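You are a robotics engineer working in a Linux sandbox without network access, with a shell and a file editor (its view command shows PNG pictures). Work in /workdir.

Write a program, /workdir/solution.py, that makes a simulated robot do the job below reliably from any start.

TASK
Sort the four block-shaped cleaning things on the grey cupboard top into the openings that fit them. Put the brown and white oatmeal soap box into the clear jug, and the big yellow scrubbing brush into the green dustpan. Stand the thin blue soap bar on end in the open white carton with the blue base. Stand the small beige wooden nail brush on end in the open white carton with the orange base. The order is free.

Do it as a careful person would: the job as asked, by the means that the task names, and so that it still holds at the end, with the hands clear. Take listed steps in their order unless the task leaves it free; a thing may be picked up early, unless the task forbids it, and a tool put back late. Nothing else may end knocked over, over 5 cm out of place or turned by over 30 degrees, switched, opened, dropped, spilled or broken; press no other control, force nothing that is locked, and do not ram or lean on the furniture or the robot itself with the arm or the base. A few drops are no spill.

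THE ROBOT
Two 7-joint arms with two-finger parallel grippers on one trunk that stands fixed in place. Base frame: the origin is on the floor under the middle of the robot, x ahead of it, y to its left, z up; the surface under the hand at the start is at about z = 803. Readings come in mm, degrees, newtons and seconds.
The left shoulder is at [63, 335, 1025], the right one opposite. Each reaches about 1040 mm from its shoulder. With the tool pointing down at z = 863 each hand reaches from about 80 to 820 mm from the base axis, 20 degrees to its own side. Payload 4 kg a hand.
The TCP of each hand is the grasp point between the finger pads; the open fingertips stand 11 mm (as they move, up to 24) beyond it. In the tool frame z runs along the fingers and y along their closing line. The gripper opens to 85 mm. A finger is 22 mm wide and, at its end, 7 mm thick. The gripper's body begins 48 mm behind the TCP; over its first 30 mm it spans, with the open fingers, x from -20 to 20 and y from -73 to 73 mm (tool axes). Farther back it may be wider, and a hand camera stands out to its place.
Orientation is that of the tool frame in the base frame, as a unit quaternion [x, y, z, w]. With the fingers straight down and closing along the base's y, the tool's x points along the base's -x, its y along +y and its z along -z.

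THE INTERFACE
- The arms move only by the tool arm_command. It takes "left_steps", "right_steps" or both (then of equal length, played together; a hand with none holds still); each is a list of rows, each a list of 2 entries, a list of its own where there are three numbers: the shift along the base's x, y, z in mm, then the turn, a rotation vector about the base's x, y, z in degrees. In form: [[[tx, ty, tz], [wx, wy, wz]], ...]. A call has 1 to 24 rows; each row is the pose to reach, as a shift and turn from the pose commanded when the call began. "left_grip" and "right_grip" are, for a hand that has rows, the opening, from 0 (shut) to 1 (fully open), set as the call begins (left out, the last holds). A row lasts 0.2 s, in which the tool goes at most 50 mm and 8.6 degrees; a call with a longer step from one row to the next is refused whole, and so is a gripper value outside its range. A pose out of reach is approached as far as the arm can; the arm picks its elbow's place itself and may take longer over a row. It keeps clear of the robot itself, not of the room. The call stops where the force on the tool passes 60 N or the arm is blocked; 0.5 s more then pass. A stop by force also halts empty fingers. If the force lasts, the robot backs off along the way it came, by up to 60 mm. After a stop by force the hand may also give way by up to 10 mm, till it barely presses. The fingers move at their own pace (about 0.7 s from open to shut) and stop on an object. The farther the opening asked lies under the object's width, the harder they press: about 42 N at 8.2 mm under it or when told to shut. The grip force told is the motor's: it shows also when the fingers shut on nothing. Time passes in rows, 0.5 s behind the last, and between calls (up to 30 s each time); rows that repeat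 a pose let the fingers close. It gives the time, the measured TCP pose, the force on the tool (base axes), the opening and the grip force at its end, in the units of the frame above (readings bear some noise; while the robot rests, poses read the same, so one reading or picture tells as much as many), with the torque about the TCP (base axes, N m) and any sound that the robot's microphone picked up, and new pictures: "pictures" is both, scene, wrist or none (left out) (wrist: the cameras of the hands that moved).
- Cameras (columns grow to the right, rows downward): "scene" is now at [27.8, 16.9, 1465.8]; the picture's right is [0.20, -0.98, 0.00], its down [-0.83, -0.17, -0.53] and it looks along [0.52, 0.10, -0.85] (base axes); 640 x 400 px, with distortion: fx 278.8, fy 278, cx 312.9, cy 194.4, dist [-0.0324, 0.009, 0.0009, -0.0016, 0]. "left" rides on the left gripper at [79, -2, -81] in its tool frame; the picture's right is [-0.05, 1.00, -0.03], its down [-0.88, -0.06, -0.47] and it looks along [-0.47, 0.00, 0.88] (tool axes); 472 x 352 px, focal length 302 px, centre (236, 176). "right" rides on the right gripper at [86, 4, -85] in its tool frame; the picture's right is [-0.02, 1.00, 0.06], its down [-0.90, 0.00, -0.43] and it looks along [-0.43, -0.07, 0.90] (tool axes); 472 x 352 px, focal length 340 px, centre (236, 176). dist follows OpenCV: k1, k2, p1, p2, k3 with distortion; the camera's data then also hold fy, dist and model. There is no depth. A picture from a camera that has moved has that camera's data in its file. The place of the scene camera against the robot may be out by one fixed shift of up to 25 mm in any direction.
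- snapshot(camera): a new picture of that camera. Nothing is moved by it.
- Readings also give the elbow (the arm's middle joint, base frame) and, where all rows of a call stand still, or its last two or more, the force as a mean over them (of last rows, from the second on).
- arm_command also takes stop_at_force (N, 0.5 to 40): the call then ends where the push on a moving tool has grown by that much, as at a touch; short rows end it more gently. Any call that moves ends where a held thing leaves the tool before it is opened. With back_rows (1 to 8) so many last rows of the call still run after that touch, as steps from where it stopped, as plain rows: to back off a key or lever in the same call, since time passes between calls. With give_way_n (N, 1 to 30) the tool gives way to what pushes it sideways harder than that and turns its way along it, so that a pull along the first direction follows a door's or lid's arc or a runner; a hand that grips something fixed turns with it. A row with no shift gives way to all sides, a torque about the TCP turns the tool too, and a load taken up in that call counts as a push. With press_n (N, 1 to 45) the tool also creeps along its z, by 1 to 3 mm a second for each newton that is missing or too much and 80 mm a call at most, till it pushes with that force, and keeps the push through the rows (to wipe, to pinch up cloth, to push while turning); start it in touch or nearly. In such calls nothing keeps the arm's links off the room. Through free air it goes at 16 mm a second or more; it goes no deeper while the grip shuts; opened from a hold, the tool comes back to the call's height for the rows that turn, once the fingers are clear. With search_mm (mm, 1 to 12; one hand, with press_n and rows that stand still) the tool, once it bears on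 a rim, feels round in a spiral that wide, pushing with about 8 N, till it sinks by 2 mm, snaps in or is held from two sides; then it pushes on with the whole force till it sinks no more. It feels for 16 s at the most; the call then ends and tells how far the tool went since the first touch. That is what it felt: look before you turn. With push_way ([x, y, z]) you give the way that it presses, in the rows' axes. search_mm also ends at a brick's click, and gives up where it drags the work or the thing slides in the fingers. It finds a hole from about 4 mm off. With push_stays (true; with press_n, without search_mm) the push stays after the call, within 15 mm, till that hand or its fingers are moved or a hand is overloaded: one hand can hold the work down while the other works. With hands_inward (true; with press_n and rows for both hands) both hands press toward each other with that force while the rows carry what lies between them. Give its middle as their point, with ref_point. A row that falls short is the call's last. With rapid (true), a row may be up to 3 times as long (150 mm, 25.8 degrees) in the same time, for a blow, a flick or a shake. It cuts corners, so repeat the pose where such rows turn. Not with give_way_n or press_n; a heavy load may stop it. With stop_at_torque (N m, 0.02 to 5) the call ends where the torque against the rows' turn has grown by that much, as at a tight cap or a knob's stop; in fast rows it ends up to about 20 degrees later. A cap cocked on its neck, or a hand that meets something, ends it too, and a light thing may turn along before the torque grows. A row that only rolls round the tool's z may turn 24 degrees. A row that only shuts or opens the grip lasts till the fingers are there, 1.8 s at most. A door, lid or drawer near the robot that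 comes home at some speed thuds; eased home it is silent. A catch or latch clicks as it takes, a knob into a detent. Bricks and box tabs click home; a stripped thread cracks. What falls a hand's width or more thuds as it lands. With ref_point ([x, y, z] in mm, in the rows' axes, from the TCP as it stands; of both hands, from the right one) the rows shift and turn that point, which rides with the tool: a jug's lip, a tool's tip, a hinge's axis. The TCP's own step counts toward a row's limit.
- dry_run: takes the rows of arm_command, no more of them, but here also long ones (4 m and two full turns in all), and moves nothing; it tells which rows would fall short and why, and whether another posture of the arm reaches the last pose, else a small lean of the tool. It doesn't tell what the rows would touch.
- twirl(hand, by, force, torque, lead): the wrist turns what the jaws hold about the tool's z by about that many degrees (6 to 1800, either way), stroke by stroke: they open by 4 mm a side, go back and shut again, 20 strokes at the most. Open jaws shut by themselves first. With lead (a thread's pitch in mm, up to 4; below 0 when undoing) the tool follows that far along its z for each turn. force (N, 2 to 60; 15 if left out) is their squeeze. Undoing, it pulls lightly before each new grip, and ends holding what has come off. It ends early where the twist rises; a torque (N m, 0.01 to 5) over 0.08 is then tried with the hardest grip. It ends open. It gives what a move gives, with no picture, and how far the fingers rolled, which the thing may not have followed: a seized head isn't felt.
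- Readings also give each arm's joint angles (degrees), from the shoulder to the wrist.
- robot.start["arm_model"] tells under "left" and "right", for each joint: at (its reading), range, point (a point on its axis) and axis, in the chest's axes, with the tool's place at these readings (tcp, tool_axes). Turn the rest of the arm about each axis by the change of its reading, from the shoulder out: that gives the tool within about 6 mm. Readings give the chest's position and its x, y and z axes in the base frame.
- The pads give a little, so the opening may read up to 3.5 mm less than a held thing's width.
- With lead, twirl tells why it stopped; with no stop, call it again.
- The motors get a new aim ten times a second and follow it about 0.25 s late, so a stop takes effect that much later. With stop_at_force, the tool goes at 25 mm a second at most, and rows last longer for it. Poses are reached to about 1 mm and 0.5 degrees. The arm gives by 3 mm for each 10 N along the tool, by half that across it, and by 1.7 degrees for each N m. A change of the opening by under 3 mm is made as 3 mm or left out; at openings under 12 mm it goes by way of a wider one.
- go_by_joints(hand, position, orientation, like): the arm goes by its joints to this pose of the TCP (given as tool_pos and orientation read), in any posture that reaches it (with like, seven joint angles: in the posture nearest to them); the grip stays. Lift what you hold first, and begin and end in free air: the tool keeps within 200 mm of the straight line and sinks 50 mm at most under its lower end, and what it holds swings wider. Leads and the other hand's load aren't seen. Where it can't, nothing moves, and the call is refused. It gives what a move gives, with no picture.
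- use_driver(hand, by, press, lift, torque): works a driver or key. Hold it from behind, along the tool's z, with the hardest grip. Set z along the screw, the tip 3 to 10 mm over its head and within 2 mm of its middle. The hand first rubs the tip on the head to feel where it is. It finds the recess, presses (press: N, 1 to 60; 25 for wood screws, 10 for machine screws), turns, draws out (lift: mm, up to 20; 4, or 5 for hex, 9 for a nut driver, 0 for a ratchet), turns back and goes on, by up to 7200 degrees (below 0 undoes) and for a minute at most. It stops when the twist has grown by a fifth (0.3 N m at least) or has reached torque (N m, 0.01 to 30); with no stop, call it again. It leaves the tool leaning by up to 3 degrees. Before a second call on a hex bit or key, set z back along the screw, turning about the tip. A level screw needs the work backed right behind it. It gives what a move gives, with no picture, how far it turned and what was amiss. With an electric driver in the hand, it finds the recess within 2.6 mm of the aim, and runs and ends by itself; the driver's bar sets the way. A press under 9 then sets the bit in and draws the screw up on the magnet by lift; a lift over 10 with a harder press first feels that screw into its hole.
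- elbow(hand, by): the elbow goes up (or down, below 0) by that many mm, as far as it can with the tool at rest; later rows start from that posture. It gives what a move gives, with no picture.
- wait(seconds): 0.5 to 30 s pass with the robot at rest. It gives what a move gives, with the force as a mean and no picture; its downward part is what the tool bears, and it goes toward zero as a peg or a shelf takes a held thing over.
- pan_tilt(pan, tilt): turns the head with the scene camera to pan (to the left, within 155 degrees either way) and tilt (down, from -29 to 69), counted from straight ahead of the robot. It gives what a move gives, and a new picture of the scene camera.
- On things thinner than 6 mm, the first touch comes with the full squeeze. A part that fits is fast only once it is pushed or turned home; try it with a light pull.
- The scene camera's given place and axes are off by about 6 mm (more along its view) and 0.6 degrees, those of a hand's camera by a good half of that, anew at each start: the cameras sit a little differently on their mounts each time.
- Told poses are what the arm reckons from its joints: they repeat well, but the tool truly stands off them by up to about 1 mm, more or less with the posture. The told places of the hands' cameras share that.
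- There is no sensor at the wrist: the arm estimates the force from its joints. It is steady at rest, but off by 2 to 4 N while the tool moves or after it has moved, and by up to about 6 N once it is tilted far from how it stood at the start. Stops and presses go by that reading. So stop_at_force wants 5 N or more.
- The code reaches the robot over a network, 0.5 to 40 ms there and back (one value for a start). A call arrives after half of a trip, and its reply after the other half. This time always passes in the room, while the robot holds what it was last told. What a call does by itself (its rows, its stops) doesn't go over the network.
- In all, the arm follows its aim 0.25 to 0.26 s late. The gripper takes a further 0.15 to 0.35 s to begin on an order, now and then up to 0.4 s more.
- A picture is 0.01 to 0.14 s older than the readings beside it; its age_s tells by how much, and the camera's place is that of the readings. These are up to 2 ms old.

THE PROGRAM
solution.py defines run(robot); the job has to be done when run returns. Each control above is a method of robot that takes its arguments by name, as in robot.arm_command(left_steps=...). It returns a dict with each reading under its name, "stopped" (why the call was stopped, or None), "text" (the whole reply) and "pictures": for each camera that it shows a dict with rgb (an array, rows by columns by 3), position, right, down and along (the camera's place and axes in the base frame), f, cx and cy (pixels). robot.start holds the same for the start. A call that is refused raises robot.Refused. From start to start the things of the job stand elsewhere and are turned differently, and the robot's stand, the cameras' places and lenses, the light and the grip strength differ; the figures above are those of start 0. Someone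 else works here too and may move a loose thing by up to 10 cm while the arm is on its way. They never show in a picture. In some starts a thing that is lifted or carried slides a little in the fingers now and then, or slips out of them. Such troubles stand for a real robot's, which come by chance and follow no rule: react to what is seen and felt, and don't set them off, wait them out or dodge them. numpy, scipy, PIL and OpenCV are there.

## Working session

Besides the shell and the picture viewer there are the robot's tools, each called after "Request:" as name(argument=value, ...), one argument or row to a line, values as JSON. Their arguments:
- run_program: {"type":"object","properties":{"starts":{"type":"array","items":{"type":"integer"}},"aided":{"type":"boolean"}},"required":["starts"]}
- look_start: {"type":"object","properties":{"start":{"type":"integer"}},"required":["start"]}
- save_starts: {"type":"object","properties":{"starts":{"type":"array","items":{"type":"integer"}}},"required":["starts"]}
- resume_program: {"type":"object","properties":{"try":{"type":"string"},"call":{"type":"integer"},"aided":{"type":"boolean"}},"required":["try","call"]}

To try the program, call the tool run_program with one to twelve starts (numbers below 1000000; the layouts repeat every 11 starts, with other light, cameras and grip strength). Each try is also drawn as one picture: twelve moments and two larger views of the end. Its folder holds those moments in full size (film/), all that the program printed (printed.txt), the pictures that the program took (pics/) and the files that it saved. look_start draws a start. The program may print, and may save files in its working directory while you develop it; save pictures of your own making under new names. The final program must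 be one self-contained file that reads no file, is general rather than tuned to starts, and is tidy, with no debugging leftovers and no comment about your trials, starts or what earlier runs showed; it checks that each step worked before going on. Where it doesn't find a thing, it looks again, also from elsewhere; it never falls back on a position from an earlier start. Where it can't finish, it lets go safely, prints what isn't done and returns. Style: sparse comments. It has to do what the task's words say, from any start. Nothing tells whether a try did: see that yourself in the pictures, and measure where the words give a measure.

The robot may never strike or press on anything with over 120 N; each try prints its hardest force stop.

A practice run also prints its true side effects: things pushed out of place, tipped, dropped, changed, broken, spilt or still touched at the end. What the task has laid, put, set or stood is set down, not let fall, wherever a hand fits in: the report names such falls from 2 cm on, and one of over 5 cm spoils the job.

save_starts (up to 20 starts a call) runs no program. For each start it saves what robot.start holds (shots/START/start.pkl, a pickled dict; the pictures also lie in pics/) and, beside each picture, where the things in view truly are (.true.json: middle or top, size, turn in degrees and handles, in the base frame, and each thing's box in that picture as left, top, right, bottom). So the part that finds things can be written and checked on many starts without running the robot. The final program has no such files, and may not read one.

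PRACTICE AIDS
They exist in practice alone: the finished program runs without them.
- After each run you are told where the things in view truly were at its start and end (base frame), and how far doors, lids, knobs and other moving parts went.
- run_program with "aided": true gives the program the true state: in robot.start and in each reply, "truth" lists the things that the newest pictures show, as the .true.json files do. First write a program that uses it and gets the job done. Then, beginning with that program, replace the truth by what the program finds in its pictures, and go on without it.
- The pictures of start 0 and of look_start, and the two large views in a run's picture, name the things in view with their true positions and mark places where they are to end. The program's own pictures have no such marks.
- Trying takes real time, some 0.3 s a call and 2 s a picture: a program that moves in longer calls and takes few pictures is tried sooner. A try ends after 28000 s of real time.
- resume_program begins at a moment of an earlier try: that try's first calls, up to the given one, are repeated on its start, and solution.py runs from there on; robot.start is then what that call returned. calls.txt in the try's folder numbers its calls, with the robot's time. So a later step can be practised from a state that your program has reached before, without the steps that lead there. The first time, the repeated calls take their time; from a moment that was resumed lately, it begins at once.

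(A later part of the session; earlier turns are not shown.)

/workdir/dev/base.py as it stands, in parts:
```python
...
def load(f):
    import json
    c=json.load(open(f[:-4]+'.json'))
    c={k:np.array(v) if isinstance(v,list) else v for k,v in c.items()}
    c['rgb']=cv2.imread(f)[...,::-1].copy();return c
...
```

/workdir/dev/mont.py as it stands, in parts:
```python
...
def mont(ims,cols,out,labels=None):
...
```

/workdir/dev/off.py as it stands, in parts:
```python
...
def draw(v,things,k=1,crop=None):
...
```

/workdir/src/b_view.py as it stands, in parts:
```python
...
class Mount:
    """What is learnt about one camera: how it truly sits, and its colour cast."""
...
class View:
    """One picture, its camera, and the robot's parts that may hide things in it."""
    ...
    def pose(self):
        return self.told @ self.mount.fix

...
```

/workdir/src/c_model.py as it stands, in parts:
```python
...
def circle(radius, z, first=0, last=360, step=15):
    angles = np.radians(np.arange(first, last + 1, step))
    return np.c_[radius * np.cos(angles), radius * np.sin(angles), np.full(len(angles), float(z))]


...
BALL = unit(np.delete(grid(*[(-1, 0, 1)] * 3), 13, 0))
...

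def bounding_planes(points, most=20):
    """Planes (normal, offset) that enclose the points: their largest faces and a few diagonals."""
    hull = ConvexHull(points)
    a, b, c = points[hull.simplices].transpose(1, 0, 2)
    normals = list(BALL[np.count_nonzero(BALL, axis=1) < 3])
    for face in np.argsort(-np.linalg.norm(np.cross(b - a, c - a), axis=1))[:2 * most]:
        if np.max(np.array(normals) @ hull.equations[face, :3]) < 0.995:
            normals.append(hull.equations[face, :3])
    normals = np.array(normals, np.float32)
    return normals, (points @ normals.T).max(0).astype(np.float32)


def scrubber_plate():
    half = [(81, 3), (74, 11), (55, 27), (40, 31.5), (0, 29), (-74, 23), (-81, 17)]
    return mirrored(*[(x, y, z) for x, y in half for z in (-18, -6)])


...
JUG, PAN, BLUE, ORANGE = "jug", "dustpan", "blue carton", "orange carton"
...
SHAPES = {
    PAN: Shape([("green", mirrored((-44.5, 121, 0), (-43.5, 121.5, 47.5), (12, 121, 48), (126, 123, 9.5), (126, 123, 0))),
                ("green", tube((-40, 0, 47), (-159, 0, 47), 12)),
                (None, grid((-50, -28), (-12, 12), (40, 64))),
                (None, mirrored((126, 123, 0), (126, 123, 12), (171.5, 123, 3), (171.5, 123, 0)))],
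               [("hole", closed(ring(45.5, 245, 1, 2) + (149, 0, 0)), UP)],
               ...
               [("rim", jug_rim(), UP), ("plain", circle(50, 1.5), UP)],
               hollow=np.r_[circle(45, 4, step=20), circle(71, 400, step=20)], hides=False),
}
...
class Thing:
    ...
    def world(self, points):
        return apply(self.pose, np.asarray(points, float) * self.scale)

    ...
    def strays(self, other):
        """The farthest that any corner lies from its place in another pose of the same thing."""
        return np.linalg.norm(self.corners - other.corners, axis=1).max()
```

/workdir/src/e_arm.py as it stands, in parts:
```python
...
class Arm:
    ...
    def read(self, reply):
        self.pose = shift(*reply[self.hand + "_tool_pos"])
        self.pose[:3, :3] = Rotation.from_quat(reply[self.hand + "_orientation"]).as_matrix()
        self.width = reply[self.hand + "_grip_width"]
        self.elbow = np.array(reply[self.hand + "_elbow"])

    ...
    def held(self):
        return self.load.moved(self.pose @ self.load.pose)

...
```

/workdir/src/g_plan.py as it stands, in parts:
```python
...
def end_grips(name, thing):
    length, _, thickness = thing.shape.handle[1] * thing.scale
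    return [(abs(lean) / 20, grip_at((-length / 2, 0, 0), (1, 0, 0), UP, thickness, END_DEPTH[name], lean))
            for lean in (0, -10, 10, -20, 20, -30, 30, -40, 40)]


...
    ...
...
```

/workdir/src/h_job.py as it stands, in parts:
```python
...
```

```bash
                yield cost + 1, grip, min(OPEN, width + slant + 9)


def passable(load, grip):
    """The like grips by which the other hand can take a load, those farthest from the holding hand first."""
    holder = hand_at(inverse(load.pose), span(load))
    width = span(load.moved(inverse(grip))) + 20
    choices = []
    for mirror in (np.eye(4), turn(x=180), turn(y=180), turn(z=180)):
        taker = hand_at(mirror @ grip, width)
        if taker.pose[:3, 2] @ holder.pose[:3, 2] < 0.2 and holder.clearance(swept(taker.skin, -30 * taker.pose[:3, 2])) > 4:
            choices.append(taker.pose)
    return sorted(choices, key=lambda pose: -np.linalg.norm(apply(pose, (0, 0, -100)) - holder.world((50, 0, -100))))


class Planner(Watcher):
    """Chooses hands, grips and places by their cost: infinite for what cannot be done."""

    def lowering(self, arm, load, pose, name, goal):
        """Cost of lowering a load to this pose; the heights above it at which that begins and has to end."""
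        tool, container = pose @ inverse(load.pose), self.things.get(goal)
        start = min(HOVER, container.shape.high[2] + 14) if goal in (BLUE, ORANGE, JUG) else HOVER
        cost, end = arm.strain(tool, shift(z=start) @ tool), 0
        if np.isinf(cost):
            return cost, start, end
        hand, item = hand_at(tool, span(load) + 4).skin, load.moved(pose).skin
        if container:
            fingers = hand[hand[:, 2] < container.corners[:, 2].max() + 5]
            end = next((z + 2 for z in range(90, -1, -2) if container.clearance(fingers + UP * z, 3) < 1.5), 0)
            play = container.clearance(item + UP * 20)
            if play < 1.5 or end > (70 if container.shape is CARTON else 16):
                return np.inf, start, end
            cost += end / 12 + max(0, end - 44) / 2 + 0.7 * max(0, 6 - play)
        way = swept(np.r_[hand, item] + UP * end, UP * (start - end))
        room = min(clearance(way, self.fixtures + self.besides(name, goal)), self.cupboard.clearance(hand + UP * 16))
        return cost + tightness(room), start, end

    def plan_stow(self, arm, load, name):
        """Cost and pose, in its container, for a load held like this."""
        goal = GOALS[name]
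        container = self.things[goal]
        rest = min(load.shape.rests if goal == PAN else ON_END, key=lambda way: (way @ inverse(load.pose))[2, 2])
        if (rest @ inverse(load.pose))[2, 2] > -0.6:
            return np.inf, None
        rest = shift(z=container.shape.hollow.low[2]) @ resting(load.shape, rest, load.scale)
        if goal == PAN:
            options = [(abs(np.cos(np.radians(yaw))) + abs(x - 42) / 15 + abs(y) / 15, shift(x, y) @ turn(z=yaw) @ rest)
                       for yaw in range(0, 360, 15) for x in (20, 42, 62) for y in (0, -20, 20)]
        else:
            # Set across the carton's corners, the thin bar has no room to fall over.
            options = [(4 * np.cos(np.radians(2 * yaw)) ** 2 * (name == BAR), turn(z=yaw) @ rest)
                       for yaw in np.arange(0, 360, 22.5 if goal == JUG else 7.5)]
        return cheapest(options, lambda spot: self.lowering(arm, load, container.pose @ spot, name, goal)[0])

    def plan_set_down(self, arm, name):
        """Pose on a free part of the cupboard that both hands reach."""
        load = arm.load
        rest = min(load.shape.rests, key=lambda way: (way @ inverse(load.pose))[2, 2])
        options = []
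        for spot in self.cupboard.world(grid(np.arange(-140, 81, 20), np.arange(-320, 321, 20), [0])):
            room = min([thing.clearance([spot + 2 * UP, spot + 40 * UP], 110) for thing in self.besides(name)], default=110)
            if room > 35:
                cost = (110 - room) / 6 + np.linalg.norm(spot[:2] - (400, 0)) / 40
                options += [(cost, shift(*spot) @ turn(z=yaw) @ resting(load.shape, rest, load.scale))
                            for yaw in range(0, 360, 45)]
        return cheapest(options, lambda pose: self.lowering(arm, load, pose, name, None)[0]
                        + gap(arm.held().pose, pose)[1] / 180)

    def plan_end_grip(self, arm, name, thing):
        if name not in END_DEPTH:
            return np.inf, None
        return cheapest(end_grips(name, thing), lambda grip: self.plan_stow(arm, thing.moved(inverse(grip)), name)[0])

    def plan_meeting(self, giver, grips):
        """Pose of the load, and the taker's grip, at which both hands are at ease."""
        taker, holding, spot = self.other(giver), inverse(giver.load.pose), self.meeting_place()
        options = []
        for rank, grip in enumerate(grips):
            aligned = turn(*swing(unit(grip[:3, 2] - holding[:3, 2]), (0, giver.side, 0)))
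            for pitch, roll, rise in itertools.product(range(0, 360, 15), (0, -20, 20), (0, 40)):
                pose = shift(*spot + UP * rise) @ turn(x=roll) @ turn(y=pitch) @ aligned
                level = 2 + (pose @ grip)[2, 2] + (pose @ holding)[2, 2]
                options.append((rank // 2 + 2 * level + abs(roll) / 20 + rise / 30, pose, grip))

        def effort(pose, grip):
            stands = [(arm, pose @ tool @ shift(z=back)) for arm, tool in ((giver, holding), (taker, grip)) for back in (0, -100)]
            cost = sum(arm.strain(tool) for arm, tool in stands) / 2
            if np.isinf(cost):
                return cost
            points = np.concatenate([hand_at(tool, 60).skin for _, tool in stands])
            return cost + tightness(clearance(points, self.surroundings()) - 10)

        return cheapest(options, effort)[1]

    def reaching(self, arm, name, grip, width):
        """Cost of reaching for a lying thing with this grip, and of lifting it out."""
        thing = self.things[name]
        hand = hand_at(thing.pose @ grip, width)
        back = -hand.pose[:3, 2]
        cost = arm.strain(hand.pose, hand.pose @ shift(z=-APPROACH))
        obstacles = self.fixtures + self.besides(name)
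        if np.isinf(cost) or back[2] < 0.5 or clearance(hand.skin, obstacles + [thing]) < 1.5:
            return np.inf
        if clearance(swept(thing.skin + 5 * back, APPROACH * back), obstacles) < min(4, clearance(thing.skin, obstacles) - 1):
            return np.inf
        return cost + tightness(clearance(swept(hand.skin, APPROACH * back), obstacles))

    def plan_pick(self, name):
        """The arm, grip and opening from which the rest of the way is easiest."""
        thing = self.things[name]
        passes = {arm: self.plan_end_grip(self.other(arm), name, thing) for arm in self.arms}
        least = min(cost for cost, _ in passes.values()) if name in END_DEPTH else 0
        if np.isinf(least):
            raise Trouble(f"no hand can get it into the {GOALS[name]}")
        handicap = {arm: min(SET_DOWN_COST, cost - least) * (name in END_DEPTH) for arm, (cost, _) in passes.items()}

        def effort(arm, grip, width):
            cost = self.reaching(arm, name, grip, width)
            if np.isinf(cost):
                return cost
            load, end_grip = squared(thing.moved(inverse(grip))), passes[arm][1]
            if end_grip and passable(load, end_grip[0]):
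                return cost
            return cost + np.clip(self.plan_stow(arm, load, name)[0] - least, 0, SET_DOWN_COST) - handicap[arm]

        choice = cheapest([(cost + handicap[arm], arm, grip, width)
                           for cost, grip, width in top_grips(thing) for arm in self.arms], effort)[1]
        if not choice:
            raise Trouble("there is no room for the fingers around it")
        return choice
EOF
cat > src/h_job.py <<'EOF'


# ---------------------------------------------------------------- the job

class Sorter(Planner):
    def close_on(self, arm, thing):
        """Shuts the fingers on a thing; returns it as a load, or None if they have not got it."""
        load = squared(thing.moved(inverse(arm.pose) @ thing.pose))
        self.grip(arm, span(load) - 10)
        return load if -5.5 < arm.width - span(load) < 4 else None

    def pick(self, name):
        arm, grip, width = self.plan_pick(name)
        self.park(self.other(arm))
        above = self.things[name].pose @ grip @ shift(z=-APPROACH)
        self.travel(arm, above, width)
        try:
            for back in (60, 0):
                self.recheck(self.look(arm), name)
                if np.isinf(self.reaching(arm, name, grip, width - 2)):
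                    raise Trouble("the way to it is no longer clear")
                short = self.feel(arm, self.things[name].pose @ grip @ shift(z=-back), 8)
                if short > 4:
                    raise Trouble(f"the hand stopped {short:.0f} mm short of it")
            arm.load = self.close_on(arm, self.things[name])
            if not arm.load:
                closed_at = arm.width
                self.grip(arm, width)
                raise Trouble(f"the fingers closed to {closed_at:.0f} mm, which is not its width")
            del self.things[name]
        finally:
            self.withdraw(arm, -above[:3, 2] * gap(arm.pose, above)[0])
        return arm

    def hand_over(self, giver, pose, grip):
        taker = self.other(giver)
        width = span(giver.load.moved(inverse(grip))) + 20
        self.park(taker)
        self.travel(giver, pose @ inverse(giver.load.pose))
        self.travel(taker, pose @ grip @ shift(z=-100), width)
        if np.isinf(self.measure(giver, self.look(giver, taker))):
            raise Trouble("it cannot be made out in the fingers")
        if not any(np.allclose(grip, choice) for choice in passable(giver.load, grip)):
            return
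        target = giver.held().pose @ grip
        self.travel(taker, target @ shift(z=-50))
        load = self.feel(taker, target, 8) < 4 and self.close_on(taker, giver.held())
        if not load:
            self.grip(taker, width)
            self.withdraw(taker, -100 * target[:3, 2])
            self.inspect(giver)
            return
        opening = span(giver.load) + 18
        taker.load, giver.load = load, None
        self.grip(giver, opening)
        self.withdraw(giver, -110 * giver.pose[:3, 2])
        self.inspect(taker)

    def lower(self, arm, name, goal, pose):
        """Lowers the load from above this pose and lets go; tells whether it got down."""
        cost, start, end = self.lowering(arm, arm.load, pose, name, goal)
        if np.isinf(cost):
            return False
        tool = pose @ inverse(arm.load.pose)
        self.feel(arm, shift(z=start - 4) @ tool, 8)
        self.feel(arm, shift(z=end or -4) @ tool, 6)
        height = arm.pose[2, 3] - tool[2, 3]
        down = height < max(end + 5, 14) and np.linalg.norm((arm.pose - tool)[:2, 3]) < 4
        if down:
            thing, width, arm.load = arm.load.moved(pose), span(arm.load), None
            if goal not in (BLUE, ORANGE):
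                self.things[name] = thing
            if goal:
                self.done.add(name)
            self.grip(arm, width + (4 if goal in (BLUE, JUG) else 12))
        self.withdraw(arm, UP * (start - height))
        return down

    def stow(self, arm, name, spot):
        goal = GOALS[name]
        self.park(self.other(arm))
        pose = self.things[goal].pose @ spot
        start = self.lowering(arm, arm.load, pose, name, goal)[1]
        self.travel(arm, shift(z=start) @ pose @ inverse(arm.load.pose))
        views, load = self.look(arm), arm.load
        if self.measure(arm, views) > 3 and goal != PAN:
            self.inspect(arm)
            return
        if goal != PAN:
            arm.load = load
        self.recheck(views, goal)
        if self.lower(arm, name, goal, self.things[goal].pose @ spot):
            self.check_stowed(arm, name)
        else:
            self.inspect(arm)
            raise Trouble(f"it did not go into the {goal}")

    def check_stowed(self, arm, name):
        goal = GOALS[name]
        views = self.peek_into(arm, self.things.get(name, self.things[goal]).position * (1, 1, 0)
                               + UP * (self.cupboard.position[2] + 120))
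        if views:
            self.recheck(views, goal)
            if name in self.things:
                self.recheck(views, name)

    def set_down(self, arm, name):
        self.park(self.other(arm))
        choice = self.plan_set_down(arm, name)[1]
        if not choice:
            raise Trouble("there is no free place to set it down")
        self.travel(arm, shift(z=HOVER) @ choice[0] @ inverse(arm.load.pose))
        if not self.lower(arm, name, None, choice[0]):
            raise Trouble("it could not be set down")

    def sort(self, name):
        for _ in range(7):
            missing = {name, GOALS[name]} - self.things.keys() - ({name} if self.in_hand(name) else set())
            if missing:
                raise Trouble(f"the {missing.pop()} is not to be seen")
            arm = self.in_hand(name) or self.pick(name)
            spot = self.plan_stow(arm, arm.load, name)[1]
            if spot:
                self.stow(arm, name, *spot)
            else:
                grip = self.plan_end_grip(self.other(arm), name, arm.load)[1]
                meeting = grip and self.plan_meeting(arm, passable(arm.load, *grip))
                if meeting:
                    self.hand_over(arm, *meeting)
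                else:
                    self.set_down(arm, name)
            if name in self.done:
                return
        raise Trouble("it keeps needing a new grip")

    def attempt(self, subject, step, *arguments):
        try:
            step(*arguments)
        except Trouble as trouble:
            print(f"{subject}: {trouble}")
            self.unsure = True

    def work(self):
        self.attempt("survey", self.survey, SHAPES)
        for _ in range(3):
            for name in GOALS:
                for _ in range(4):
                    if self.unsure:
                        self.attempt("survey", self.survey, (name, GOALS[name]))
                    if name not in self.done and not self.unsure:
                        self.attempt(name, self.sort, name)
                if self.in_hand(name):
                    self.attempt(name, self.set_down, self.in_hand(name), name)
            self.attempt("survey", self.survey, GOALS.values())
            if len(self.done) == len(GOALS):
                break


def run(robot):
    sorter = Sorter(robot)
    sorter.work()
    for name, goal in GOALS.items():
        print(f"The {name} is in the {goal}." if name in sorter.done else f"NOT DONE: the {name} is not in the {goal}.")
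EOF
python - <<'EOF'
p='/workdir/src/b_view.py';s=open(p).read()
s=s.replace('''    if len(tracks) < 12:
        raise Trouble("too few common points to calibrate the cameras")
    point, seen, rays = zip(*[(k, i, marks[i][0][m]) for k, track in enumerate(tracks) for i, m in track.items()])
    return np.array(point), np.array(seen), np.array(rays)
''','''    return [(k, i, marks[i][0][m]) for k, track in enumerate(tracks) for i, m in track.items()]
''')
s=s.replace('''    """Corrects the camera mounts so that rays to common points meet."""
    point, seen, local = track_landmarks(views, table)
''','''    """Corrects the camera mounts so that rays to common points meet; tells whether there were enough."""
    sightings = track_landmarks(views, table)
    if len(sightings) < 60:
        return False
    point, seen, local = map(np.array, zip(*sightings))
''')
s=s.rstrip()+'\n    return True\n'
open(p,'w').write(s)
p='/workdir/src/a_geom.py';s=open(p).read()
s=s.replace('HANDS = ("left", "right")\nOTHER = {"left": "right", "right": "left"}\n','');open(p,'w').write(s)
EOF
cat > build.py <<'EOF'
import glob,sys
parts=[open(f).read().strip('\n') for f in sorted(glob.glob('/workdir/src/*.py'))]+[open('/workdir/dev/'+f+'.py').read().strip('\n') for f in sys.argv[1:]]
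open('/workdir/solution.py','w').write('\n\n\n'.join(parts)+'\n')
EOF
cat > dev/fake.py <<'EOF'
# kinematic stand-in for the robot: planning only
exec(open('/workdir/dev/off.py').read())
ST=pickle.load(open('/workdir/shots/0/start.pkl','rb'))
class FR:
    start=ST
    class Refused(Exception):pass
class Fake(Sorter):
    def __init__(s,top,poses):
        super().__init__(FR);s.set_cupboard(Thing(CUPBOARD,top));s.calibrated=True;s.unsure=False
        s.things={n:Thing(SHAPES[n],p) for n,p in poses.items()};s.log=[];s.rows=0
        for a in s.arms:a.pose=a.parking
    def call(s,*a,**k):return {}
    def look(s,*a,**k):return [1]
    def play(s,arm,path,**o):arm.pose=path[-1];arm.elbow=np.array([0,0,2000.]);s.rows+=len(path)+3.5;return False
    def grip(s,arm,w):arm.width=w;s.rows+=7
    def close_on(s,arm,thing):
        l=squared(thing.moved(inverse(arm.pose)@thing.pose));arm.width=span(l);return l
    def recheck(s,*a):pass
    def take_stock(s,*a):pass
    def measure(s,*a):return 0
    def check_stowed(s,arm,name):
        v=s.peek_into(arm,s.things[GOALS[name]].position+UP*120)
        if not v:s.log.append('NOPEEK')
    def plan_pick(s,name):
        t=time.time();a,g,w=super().plan_pick(name);T=s.things[name].pose@g
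        s.log.append(f'{name[:4]}:{a.hand[0]} ln{np.degrees(np.arcsin(T[2,0])):.0f} rl{np.degrees(np.arcsin(T[2,1])):.0f} c{s.reaching(a,name,g,w):.1f} ({time.time()-t:.0f}s)');return a,g,w
    def lower(s,arm,name,goal,pose):
        c,a,b=s.lowering(arm,arm.load,pose,name,goal);T=pose@inverse(arm.load.pose)
        s.log.append(f'{"SETDOWN" if not goal else ">"}{arm.hand[0]} ln{np.degrees(np.arcsin(T[2,0])):.0f} c{c:.1f} f{b};');return super().lower(arm,name,goal,pose)
def trial(top,poses,tag):
    f=Fake(top,poses);t=time.time()
    for n in list(GOALS)*2:
        if n in f.done:continue
        try:f.sort(n)
        except Trouble as e:
            f.log.append(f'TROUBLE {n} {e};')
            if f.in_hand(n):break
    print(tag,'OK' if len(f.done)==4 else 'FAIL',f'{time.time()-t:.0f}s cpu {f.rows/5:.0f}s',' '.join(f.log),flush=True);return f
if __name__=='__main__' and len(sys.argv)>1 and sys.argv[0].endswith('fake.py'):
    for k in eval(sys.argv[1]):trial(*pickle.load(open(f'/workdir/dev/layout{k}.pkl','rb')),k)
EOF
export OMP_NUM_THREADS=1 OPENBLAS_NUM_THREADS=1; timeout 500 python dev/fake.py "range(0,6)" > /tmp/a.txt 2>&1 & timeout 500 python dev/fake.py "range(6,11)" > /tmp/b.txt 2>&1; wait; cat /tmp/a.txt /tmp/b.txt
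```

```text
0 FAIL 11s cpu 163s scru:l ln0 rl0 c0.0 (0s) >l ln-0 c0.0 f0; TROUBLE soap box no hand can get it into the jug; nail:l ln12 rl0 c0.2 (3s) >r ln-0 c4.2 f42; blue:l ln0 rl0 c0.1 (2s) >r ln-0 c3.5 f40; TROUBLE soap box no hand can get it into the jug;
1 FAIL 8s cpu 170s scru:l ln0 rl0 c0.0 (0s) >l ln-0 c0.0 f0; TROUBLE soap box no hand can get it into the jug; nail:r ln0 rl0 c0.0 (1s) >l ln-40 c7.6 f44; blue:r ln0 rl0 c0.0 (2s) >l ln0 c3.5 f40; TROUBLE soap box no hand can get it into the jug;
2 FAIL 8s cpu 165s scru:l ln0 rl0 c0.0 (0s) >l ln-0 c0.0 f0; TROUBLE soap box no hand can get it into the jug; nail:r ln12 rl0 c0.1 (2s) >l ln20 c4.2 f42; blue:l ln-24 rl0 c0.0 (3s) >r ln-0 c3.5 f40; TROUBLE soap box no hand can get it into the jug;
3 FAIL 7s cpu 162s scru:l ln0 rl0 c0.0 (0s) >l ln-0 c0.0 f0; TROUBLE soap box no hand can get it into the jug; nail:l ln12 rl0 c0.0 (2s) >r ln-40 c4.4 f44; blue:r ln0 rl0 c0.0 (2s) >l ln-10 c5.7 f44; TROUBLE soap box no hand can get it into the jug;
4 FAIL 9s cpu 160s scru:l ln0 rl0 c0.0 (0s) >l ln-0 c0.0 f0; TROUBLE soap box no hand can get it into the jug; nail:l ln0 rl0 c0.0 (2s) >r ln-0 c4.2 f42; blue:r ln-12 rl0 c0.0 (2s) >l ln-0 c3.5 f40; TROUBLE soap box no hand can get it into the jug;
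5 FAIL 8s cpu 168s scru:l ln0 rl0 c0.0 (0s) >l ln-0 c0.0 f0; TROUBLE soap box no hand can get it into the jug; nail:r ln0 rl0 c0.0 (2s) >l ln40 c4.8 f40; blue:r ln-12 rl0 c0.1 (3s) >l ln-0 c4.3 f40; TROUBLE soap box no hand can get it into the jug;
6 FAIL 10s cpu 157s scru:l ln0 rl0 c0.0 (1s) >l ln-0 c0.0 f0; TROUBLE soap box no hand can get it into the jug; nail:r ln0 rl0 c0.0 (3s) >l ln0 c4.2 f42; blue:l ln0 rl0 c0.6 (2s) >r ln-10 c5.8 f44; TROUBLE soap box no hand can get it into the jug;
7 FAIL 9s cpu 167s scru:l ln0 rl0 c0.0 (0s) >l ln-0 c0.0 f0; TROUBLE soap box no hand can get it into the jug; nail:l ln0 rl0 c0.0 (2s) >r ln-20 c4.5 f44; blue:l ln0 rl0 c0.0 (2s) >r ln0 c3.5 f40; TROUBLE soap box no hand can get it into the jug;
8 FAIL 11s cpu 167s scru:l ln0 rl0 c0.0 (0s) >l ln-0 c0.0 f0; TROUBLE soap box no hand can get it into the jug; nail:r ln23 rl-18 c4.0 (5s) >l ln0 c4.2 f42; blue:l ln0 rl0 c0.0 (2s) >r ln-30 c7.5 f46; TROUBLE soap box no hand can get it into the jug;
9 FAIL 6s cpu 160s scru:l ln0 rl0 c0.0 (0s) >l ln-0 c0.0 f0; TROUBLE soap box no hand can get it into the jug; nail:r ln0 rl0 c0.0 (1s) >l ln40 c7.5 f42; NOPEEK blue:l ln12 rl0 c0.0 (1s) >r ln-30 c6.9 f46; TROUBLE soap box no hand can get it into the jug;
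10 FAIL 10s cpu 166s scru:l ln0 rl0 c0.0 (0s) >l ln-0 c0.0 f0; TROUBLE soap box no hand can get it into the jug; nail:r ln-12 rl0 c0.0 (3s) >l ln-0 c4.2 f42; blue:l ln-24 rl0 c1.5 (3s) >r ln0 c3.5 f40; TROUBLE soap box no hand can get it into the jug;
```

```bash
cd /workdir && python - <<'EOF'
p='src/c_model.py';s=open(p).read()
a=s.index('def bounding_planes');b=s.index('def scrubber_plate')
s=s[:a]+'''def bounding_planes(points):
    """Planes (normals, offsets) that enclose the points: their larger faces and a few diagonals."""
    hull = ConvexHull(points)
    a, b, c = points[hull.simplices].transpose(1, 0, 2)
    areas = np.linalg.norm(np.cross(b - a, c - a), axis=1)
    normals = list(BALL[np.count_nonzero(BALL, axis=1) < 3])
    for normal in hull.equations[areas > 0.08 * areas.max(), :3]:
        if np.max(np.array(normals) @ normal) < 0.995:
            normals.append(normal)
    normals = np.array(normals, np.float32)
    return normals, (points @ normals.T).max(0).astype(np.float32)


'''+s[b:]
s=s.replace('np.r_[circle(45, 4, step=20), circle(71, 400, step=20)]','np.r_[circle(48.5, 4), circle(74, 400)]')
open(p,'w').write(s)
p='src/g_plan.py';s=open(p).read()
s=s.replace('(abs(lean) / 20, grip_at','((lean / 22) ** 2, grip_at');open(p,'w').write(s)
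EOF
cat > dev/log.py <<'EOF'
import pickle, traceback, time
_run = run
def run(robot):
    f = open('log.txt', 'w'); shots = []; S = {'t': 0, 'truth': None, 'depth': 0, 'all': robot.start.get('truth')}
    np.set_printoptions(precision=1, suppress=True, linewidth=220)
    def L(*a): print(f"{S['t']:6.1f}", *a, file=f, flush=True)
    TN = {PAN: 'dustpan', JUG: 'measuring jug', BLUE: 'light bulb box', ORANGE: 'light bulb box'}
    def nm(th): return next((n for n, s in SHAPES.items() if s is th.shape), '?')
    def err(th, R=np.eye(3)):
        n = nm(th); c = th.world({JUG: (14, 0, 72.5), BLUE: (0, 2.3, 59), PAN: (0, 0, 32)}.get(n, (0, 0, 0)))
        T = [t for v in shots[::-1] if v['t'] == shots[-1]['t'] for t in v['truth'] or [] if t['name'] == TN.get(n, n)]
        if not T: return ''
        t = min(T, key=lambda t: np.linalg.norm(c - t['centre']))
        return f"err{(c - t['centre']) @ R} tilt {t['tilt']}/{np.degrees(np.arccos(np.clip(th.pose[2, 2], -1, 1))):.0f}"
    call = Rig.call
    def _call(s, control, **a):
        def spy(**k):
            r = getattr(robot, control)(**k); S['t'] = r['t']
            h = a.get('hand') or next((h for h in SIDE if h + '_steps' in a), None)
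            if h: L('  .', control[:5], h[0], len(a.get(h + '_steps', [])), {k: round(v, 2) for k, v in a.items() if isinstance(v, (int, float))}, np.round(r[h + '_tool_pos']), 'w', r[h + '_grip_width'], 'F', np.round(r[h + '_contact_force']), 'q', np.round(r[h + '_joint angles']).astype(int), ('STOP ' + r['stopped']) if r['stopped'] else '', *[f'{k}={v}' for k, v in r.items() if not k.startswith(('left_', 'right_', 'chest', 'head')) and k not in ('t', 'text', 'pictures', 'stopped', 'truth')])
            return r
        class R: Refused = robot.Refused
        setattr(R, control, spy); s.robot = R
        try: return call(s, control, **a)
        finally: s.robot = robot
    Rig.call = _call
    def _picture(s, camera):
        r = robot.snapshot(camera=camera); p = dict(r['pictures'][camera])
        shots.append(dict(p, cam=camera, truth=r.get('truth'), t=S['t'], tag=f"{camera} {S['t']}")); return p
    Rig.picture = _picture
    look = Rig.look
    def _look(s, *a, **k):
        V = look(s, *a, **k)
        for i, v in enumerate(V):
            v.n = len(shots) - len(V) + i
            shots[v.n].update(parts=[p.astype('f4') for p in v.robot_parts], things={n: (t.pose, t.scale) for n, t in s.things.items()}, held={nm(a.load): (a.held().pose, a.load.scale) for a in s.arms if a.load}, arms={a.hand: (a.pose, a.width) for a in s.arms})
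        S['s'] = s
        return V
    Rig.look = _look
    def wrap(name, after=None):
        g = getattr(Sorter, name)
        def w(s, *a, **k):
            tag = ' '.join(x.hand if isinstance(x, Arm) else x if isinstance(x, str) else f'v{x[0].n}-{x[-1].n}' if isinstance(x, list) and x and isinstance(x[0], View) else '' for x in a)
            if not after: L(name, tag)
            try: r = g(s, *a, **k)
            except Trouble as e: L('TROUBLE in', name, tag, e); raise
            if after: L(name, tag, after(s, r, *a))
            return r
        setattr(Sorter, name, w)
    for n in ('pick', 'hand_over', 'stow', 'set_down', 'survey', 'inspect', 'lower'): wrap(n)
    G = globals(); fit0 = fit; fits = []
    def _fit(th, *a, **k):
        r = fit0(th, *a, **k); fits.append((nm(r)[:6], r.score, r.support, r.strays(th))); return r
    G['fit'] = _fit
    rc = Sorter.recheck
    def _rc(s, views, name, *a, **k):
        fits.clear()
        try: return rc(s, views, name, *a, **k)
        finally: L('recheck', name, f'v{views[0].n}', err(s.things[name]) if name in s.things else '', ' | '.join(f'{n} {sc:.2f} n{su} d{d:.1f}' for n, sc, su, d in fits))
    Sorter.recheck = _rc
    wrap('measure', lambda s, r, arm, *a: f'moved {r:.1f} score {fit0(arm.held(), a[0], (), IN_GRIP, arm.pose, (2,)).score:.2f} at {arm.load.position} {err(arm.held(), arm.pose[:3, :3])}')
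    wrap('take_stock', lambda s, r, *a: ' | '.join(f'{n[:6]} {t.score:.2f} {np.round(t.position)}' + (f' sc{t.scale:.2f}' if t.scale != 1 else '') + (f' tilt{np.degrees(np.arccos(t.pose[2, 2])):.0f}' if t.pose[2, 2] < .9999 else '') for n, t in s.things.items()))
    wrap('plan_pick', lambda s, r, n: f'{r[0].hand} lean/roll {np.degrees(np.arcsin((s.things[n].pose @ r[1])[2, :2]))} at {r[1][:3, 3]} w {r[2]:.0f} cost {s.reaching(r[0], n, *r[1:]):.1f}')
    try: _run(robot)
    except Exception: L(traceback.format_exc()); print(traceback.format_exc()[-600:])
    finally:
        s = S['s']; pickle.dump(shots, open('shots.pkl', 'wb')); pickle.dump(({c: m.__dict__ for c, m in s.mounts.items()}, s.cupboard and s.cupboard.pose), open('state.pkl', 'wb'))
EOF
cat >> dev/off.py <<'EOF'
def loadlog(d):
    S=pickle.load(open(d+'/shots.pkl','rb'));ms,top=pickle.load(open(d+'/state.pkl','rb'))
    M={c:Mount() for c in ms}
    for c in ms:M[c].__dict__.update(ms[c])
    V=[]
    for p in S:
        v=View(p['cam'],p,M[p['cam']],p.get('parts',[]));v.truth=p['truth'];v.tag=p['tag'];v.arms=p.get('arms')
        v.things={n:Thing(SHAPES[n],*x) for n,x in p.get('things',{}).items()};v.held={n:Thing(SHAPES[n],*x) for n,x in p.get('held',{}).items()};V.append(v)
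    return V,top
EOF
cat > dev/show.py <<'EOF'
exec(open('/workdir/dev/off.py').read())
ims=[];a=sys.argv[3:]
for d,idx in zip(a[::2],a[1::2]):
    V,top=loadlog('/workdir/runs/'+d)
    for i in eval(idx):
        v=V[i];im=draw(v,list(v.things.values())+list(v.held.values()),float(sys.argv[2])*(472/640 if v.camera=='scene' else 1))
        cv2.putText(im,f'{d[9:]} {i} {v.tag}',(4,16),0,.55,(255,0,255),1);ims.append(im)
mont(ims,int(sys.argv[1]),'/workdir/v/m.png')
EOF
export OMP_NUM_THREADS=1 OPENBLAS_NUM_THREADS=1; timeout 500 python dev/fake.py "range(0,6)" > /tmp/a.txt 2>&1 & timeout 500 python dev/fake.py "range(6,11)" > /tmp/b.txt 2>&1; wait; cat /tmp/a.txt /tmp/b.txt | sed 's/scru[^;]*;//'; python build.py log
```

```text
0 OK 12s cpu 233s  soap:r ln0 rl-9 c0.2 (1s) >l ln0 c1.1 f10; nail:l ln12 rl0 c0.2 (3s) >r ln0 c4.2 f42; blue:l ln0 rl0 c0.1 (2s) >r ln-0 c3.5 f40;
1 OK 9s cpu 236s  soap:r ln-12 rl0 c0.0 (1s) >l ln-0 c0.8 f10; nail:r ln0 rl0 c0.0 (1s) >l ln-40 c7.6 f44; blue:r ln0 rl0 c0.0 (2s) >l ln0 c3.5 f40;
2 OK 9s cpu 236s  soap:l ln0 rl0 c0.0 (1s) >r ln-10 c1.3 f12; nail:r ln12 rl0 c0.2 (2s) >l ln20 c4.2 f42; blue:l ln-24 rl0 c0.0 (3s) >r ln-0 c3.5 f40;
3 OK 8s cpu 232s  soap:r ln0 rl0 c0.0 (1s) >l ln-10 c1.0 f12; nail:l ln12 rl0 c0.0 (1s) >r ln-20 c6.3 f44; blue:r ln0 rl0 c0.0 (2s) >l ln-10 c5.7 f44;
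4 OK 10s cpu 226s  soap:r ln12 rl0 c1.3 (2s) >l ln-0 c0.8 f10; nail:l ln0 rl0 c0.0 (2s) >r ln0 c4.2 f42; blue:r ln-12 rl0 c0.0 (2s) >l ln-0 c3.5 f40;
5 OK 9s cpu 234s  soap:l ln0 rl0 c0.0 (1s) >r ln-10 c1.0 f12; nail:l ln0 rl0 c0.0 (1s) >r ln-20 c6.5 f44; blue:r ln-12 rl0 c0.1 (3s) >l ln0 c4.3 f40;
6 OK 10s cpu 209s  soap:l ln0 rl0 c0.0 (1s) >r ln-0 c1.0 f10; nail:r ln0 rl0 c0.0 (2s) >l ln0 c4.2 f42; blue:l ln0 rl0 c0.6 (2s) >r ln-10 c5.8 f44;
7 OK 9s cpu 244s  soap:l ln0 rl0 c0.0 (1s) >r ln-10 c1.0 f12; nail:l ln0 rl0 c0.0 (2s) >r ln-20 c4.5 f44; blue:l ln0 rl0 c0.0 (2s) >r ln-0 c3.5 f40;
8 OK 11s cpu 235s  soap:r ln0 rl0 c0.0 (1s) >l ln-0 c0.8 f10; nail:r ln23 rl-18 c4.0 (4s) >l ln0 c4.2 f42; blue:l ln0 rl0 c0.0 (2s) >r ln-30 c7.5 f46;
9 OK 8s cpu 241s  soap:l ln0 rl0 c0.0 (1s) >r ln-10 c6.5 f12; nail:l ln12 rl0 c0.0 (1s) >r ln-20 c9.2 f44; blue:l ln12 rl0 c0.0 (1s) >r ln-30 c6.9 f46;
10 OK 10s cpu 239s  soap:r ln0 rl0 c0.0 (0s) >l ln-10 c1.3 f12; nail:r ln-12 rl0 c0.0 (2s) >l ln-0 c4.2 f42; blue:l ln24 rl0 c1.5 (3s) >r ln-0 c3.5 f40;
```

Request:
run_program(
  starts=[0],
  aided=true,
)

```text
start 0: the program ran to its end; ended at 3442 s after 1994 calls; force stops 0; side effects: none; picture: runs/007_start0/film.png
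truly, at the start (base frame, mm): blue soap bar middle [548.0, -45.0, 808.0], turned -111.0 degrees; light bulb box middle [437.0, -209.0, 862.0], turned -10.0 degrees; nail brush middle [339.0, -255.0, 820.0], turned 125.0 degrees; light bulb box middle [319.0, 70.0, 862.0], turned 16.0 degrees; soap box middle [440.0, 108.0, 820.0], turned 172.0 degrees; measuring jug middle [569.0, 118.0, 876.0], turned 69.0 degrees; scrubbing brush middle [361.0, 220.0, 845.0], turned 175.0 degrees; dustpan middle [509.0, 374.0, 835.0], turned 173.0 degrees
truly, at the end (base frame, mm): light bulb box middle [439.0, -209.0, 862.0], turned -10.0 degrees; nail brush middle [320.0, 76.0, 854.0], turned -78.0 degrees; light bulb box middle [319.0, 70.0, 862.0], turned 16.0 degrees; soap box middle [431.0, -45.0, 849.0], turned 91.0 degrees; measuring jug middle [569.0, 118.0, 876.0], turned 69.0 degrees; scrubbing brush middle [468.0, 379.0, 849.0], turned -97.0 degrees; dustpan middle [509.0, 374.0, 835.0], turned 173.0 degrees
truly, parts that move: left cupboard door turns from 0 (shut) to 108 (open) degrees: 0 at the start, 0 to 0 on the way, 0 at the end; right cupboard door turns from 0 (shut) to 108 (open) degrees: 0 at the start, 0 to 0 on the way, 0 at the end
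soap box: it keeps needing a new grip
soap box: it keeps needing a new grip
soap box: it keeps needing a new grip
soap box: it keeps needing a new grip
blue soap bar: it keeps needing a new grip
soap box: it keeps needing a new grip
soap box: it keeps needing a new grip
soap box: it keeps needing a new grip
soap box: it keeps needing a new grip
soap box: it keeps needing a new grip
soap box: it keeps needing a new grip
soap box: it keeps needing a new grip
soap box: it keeps needing a new grip
The scrubbing brush is in the dustpan.
NOT DONE: the soap box is not in the jug.
The nail brush is in the orange carton.
The blue soap bar is in the blue carton.
```

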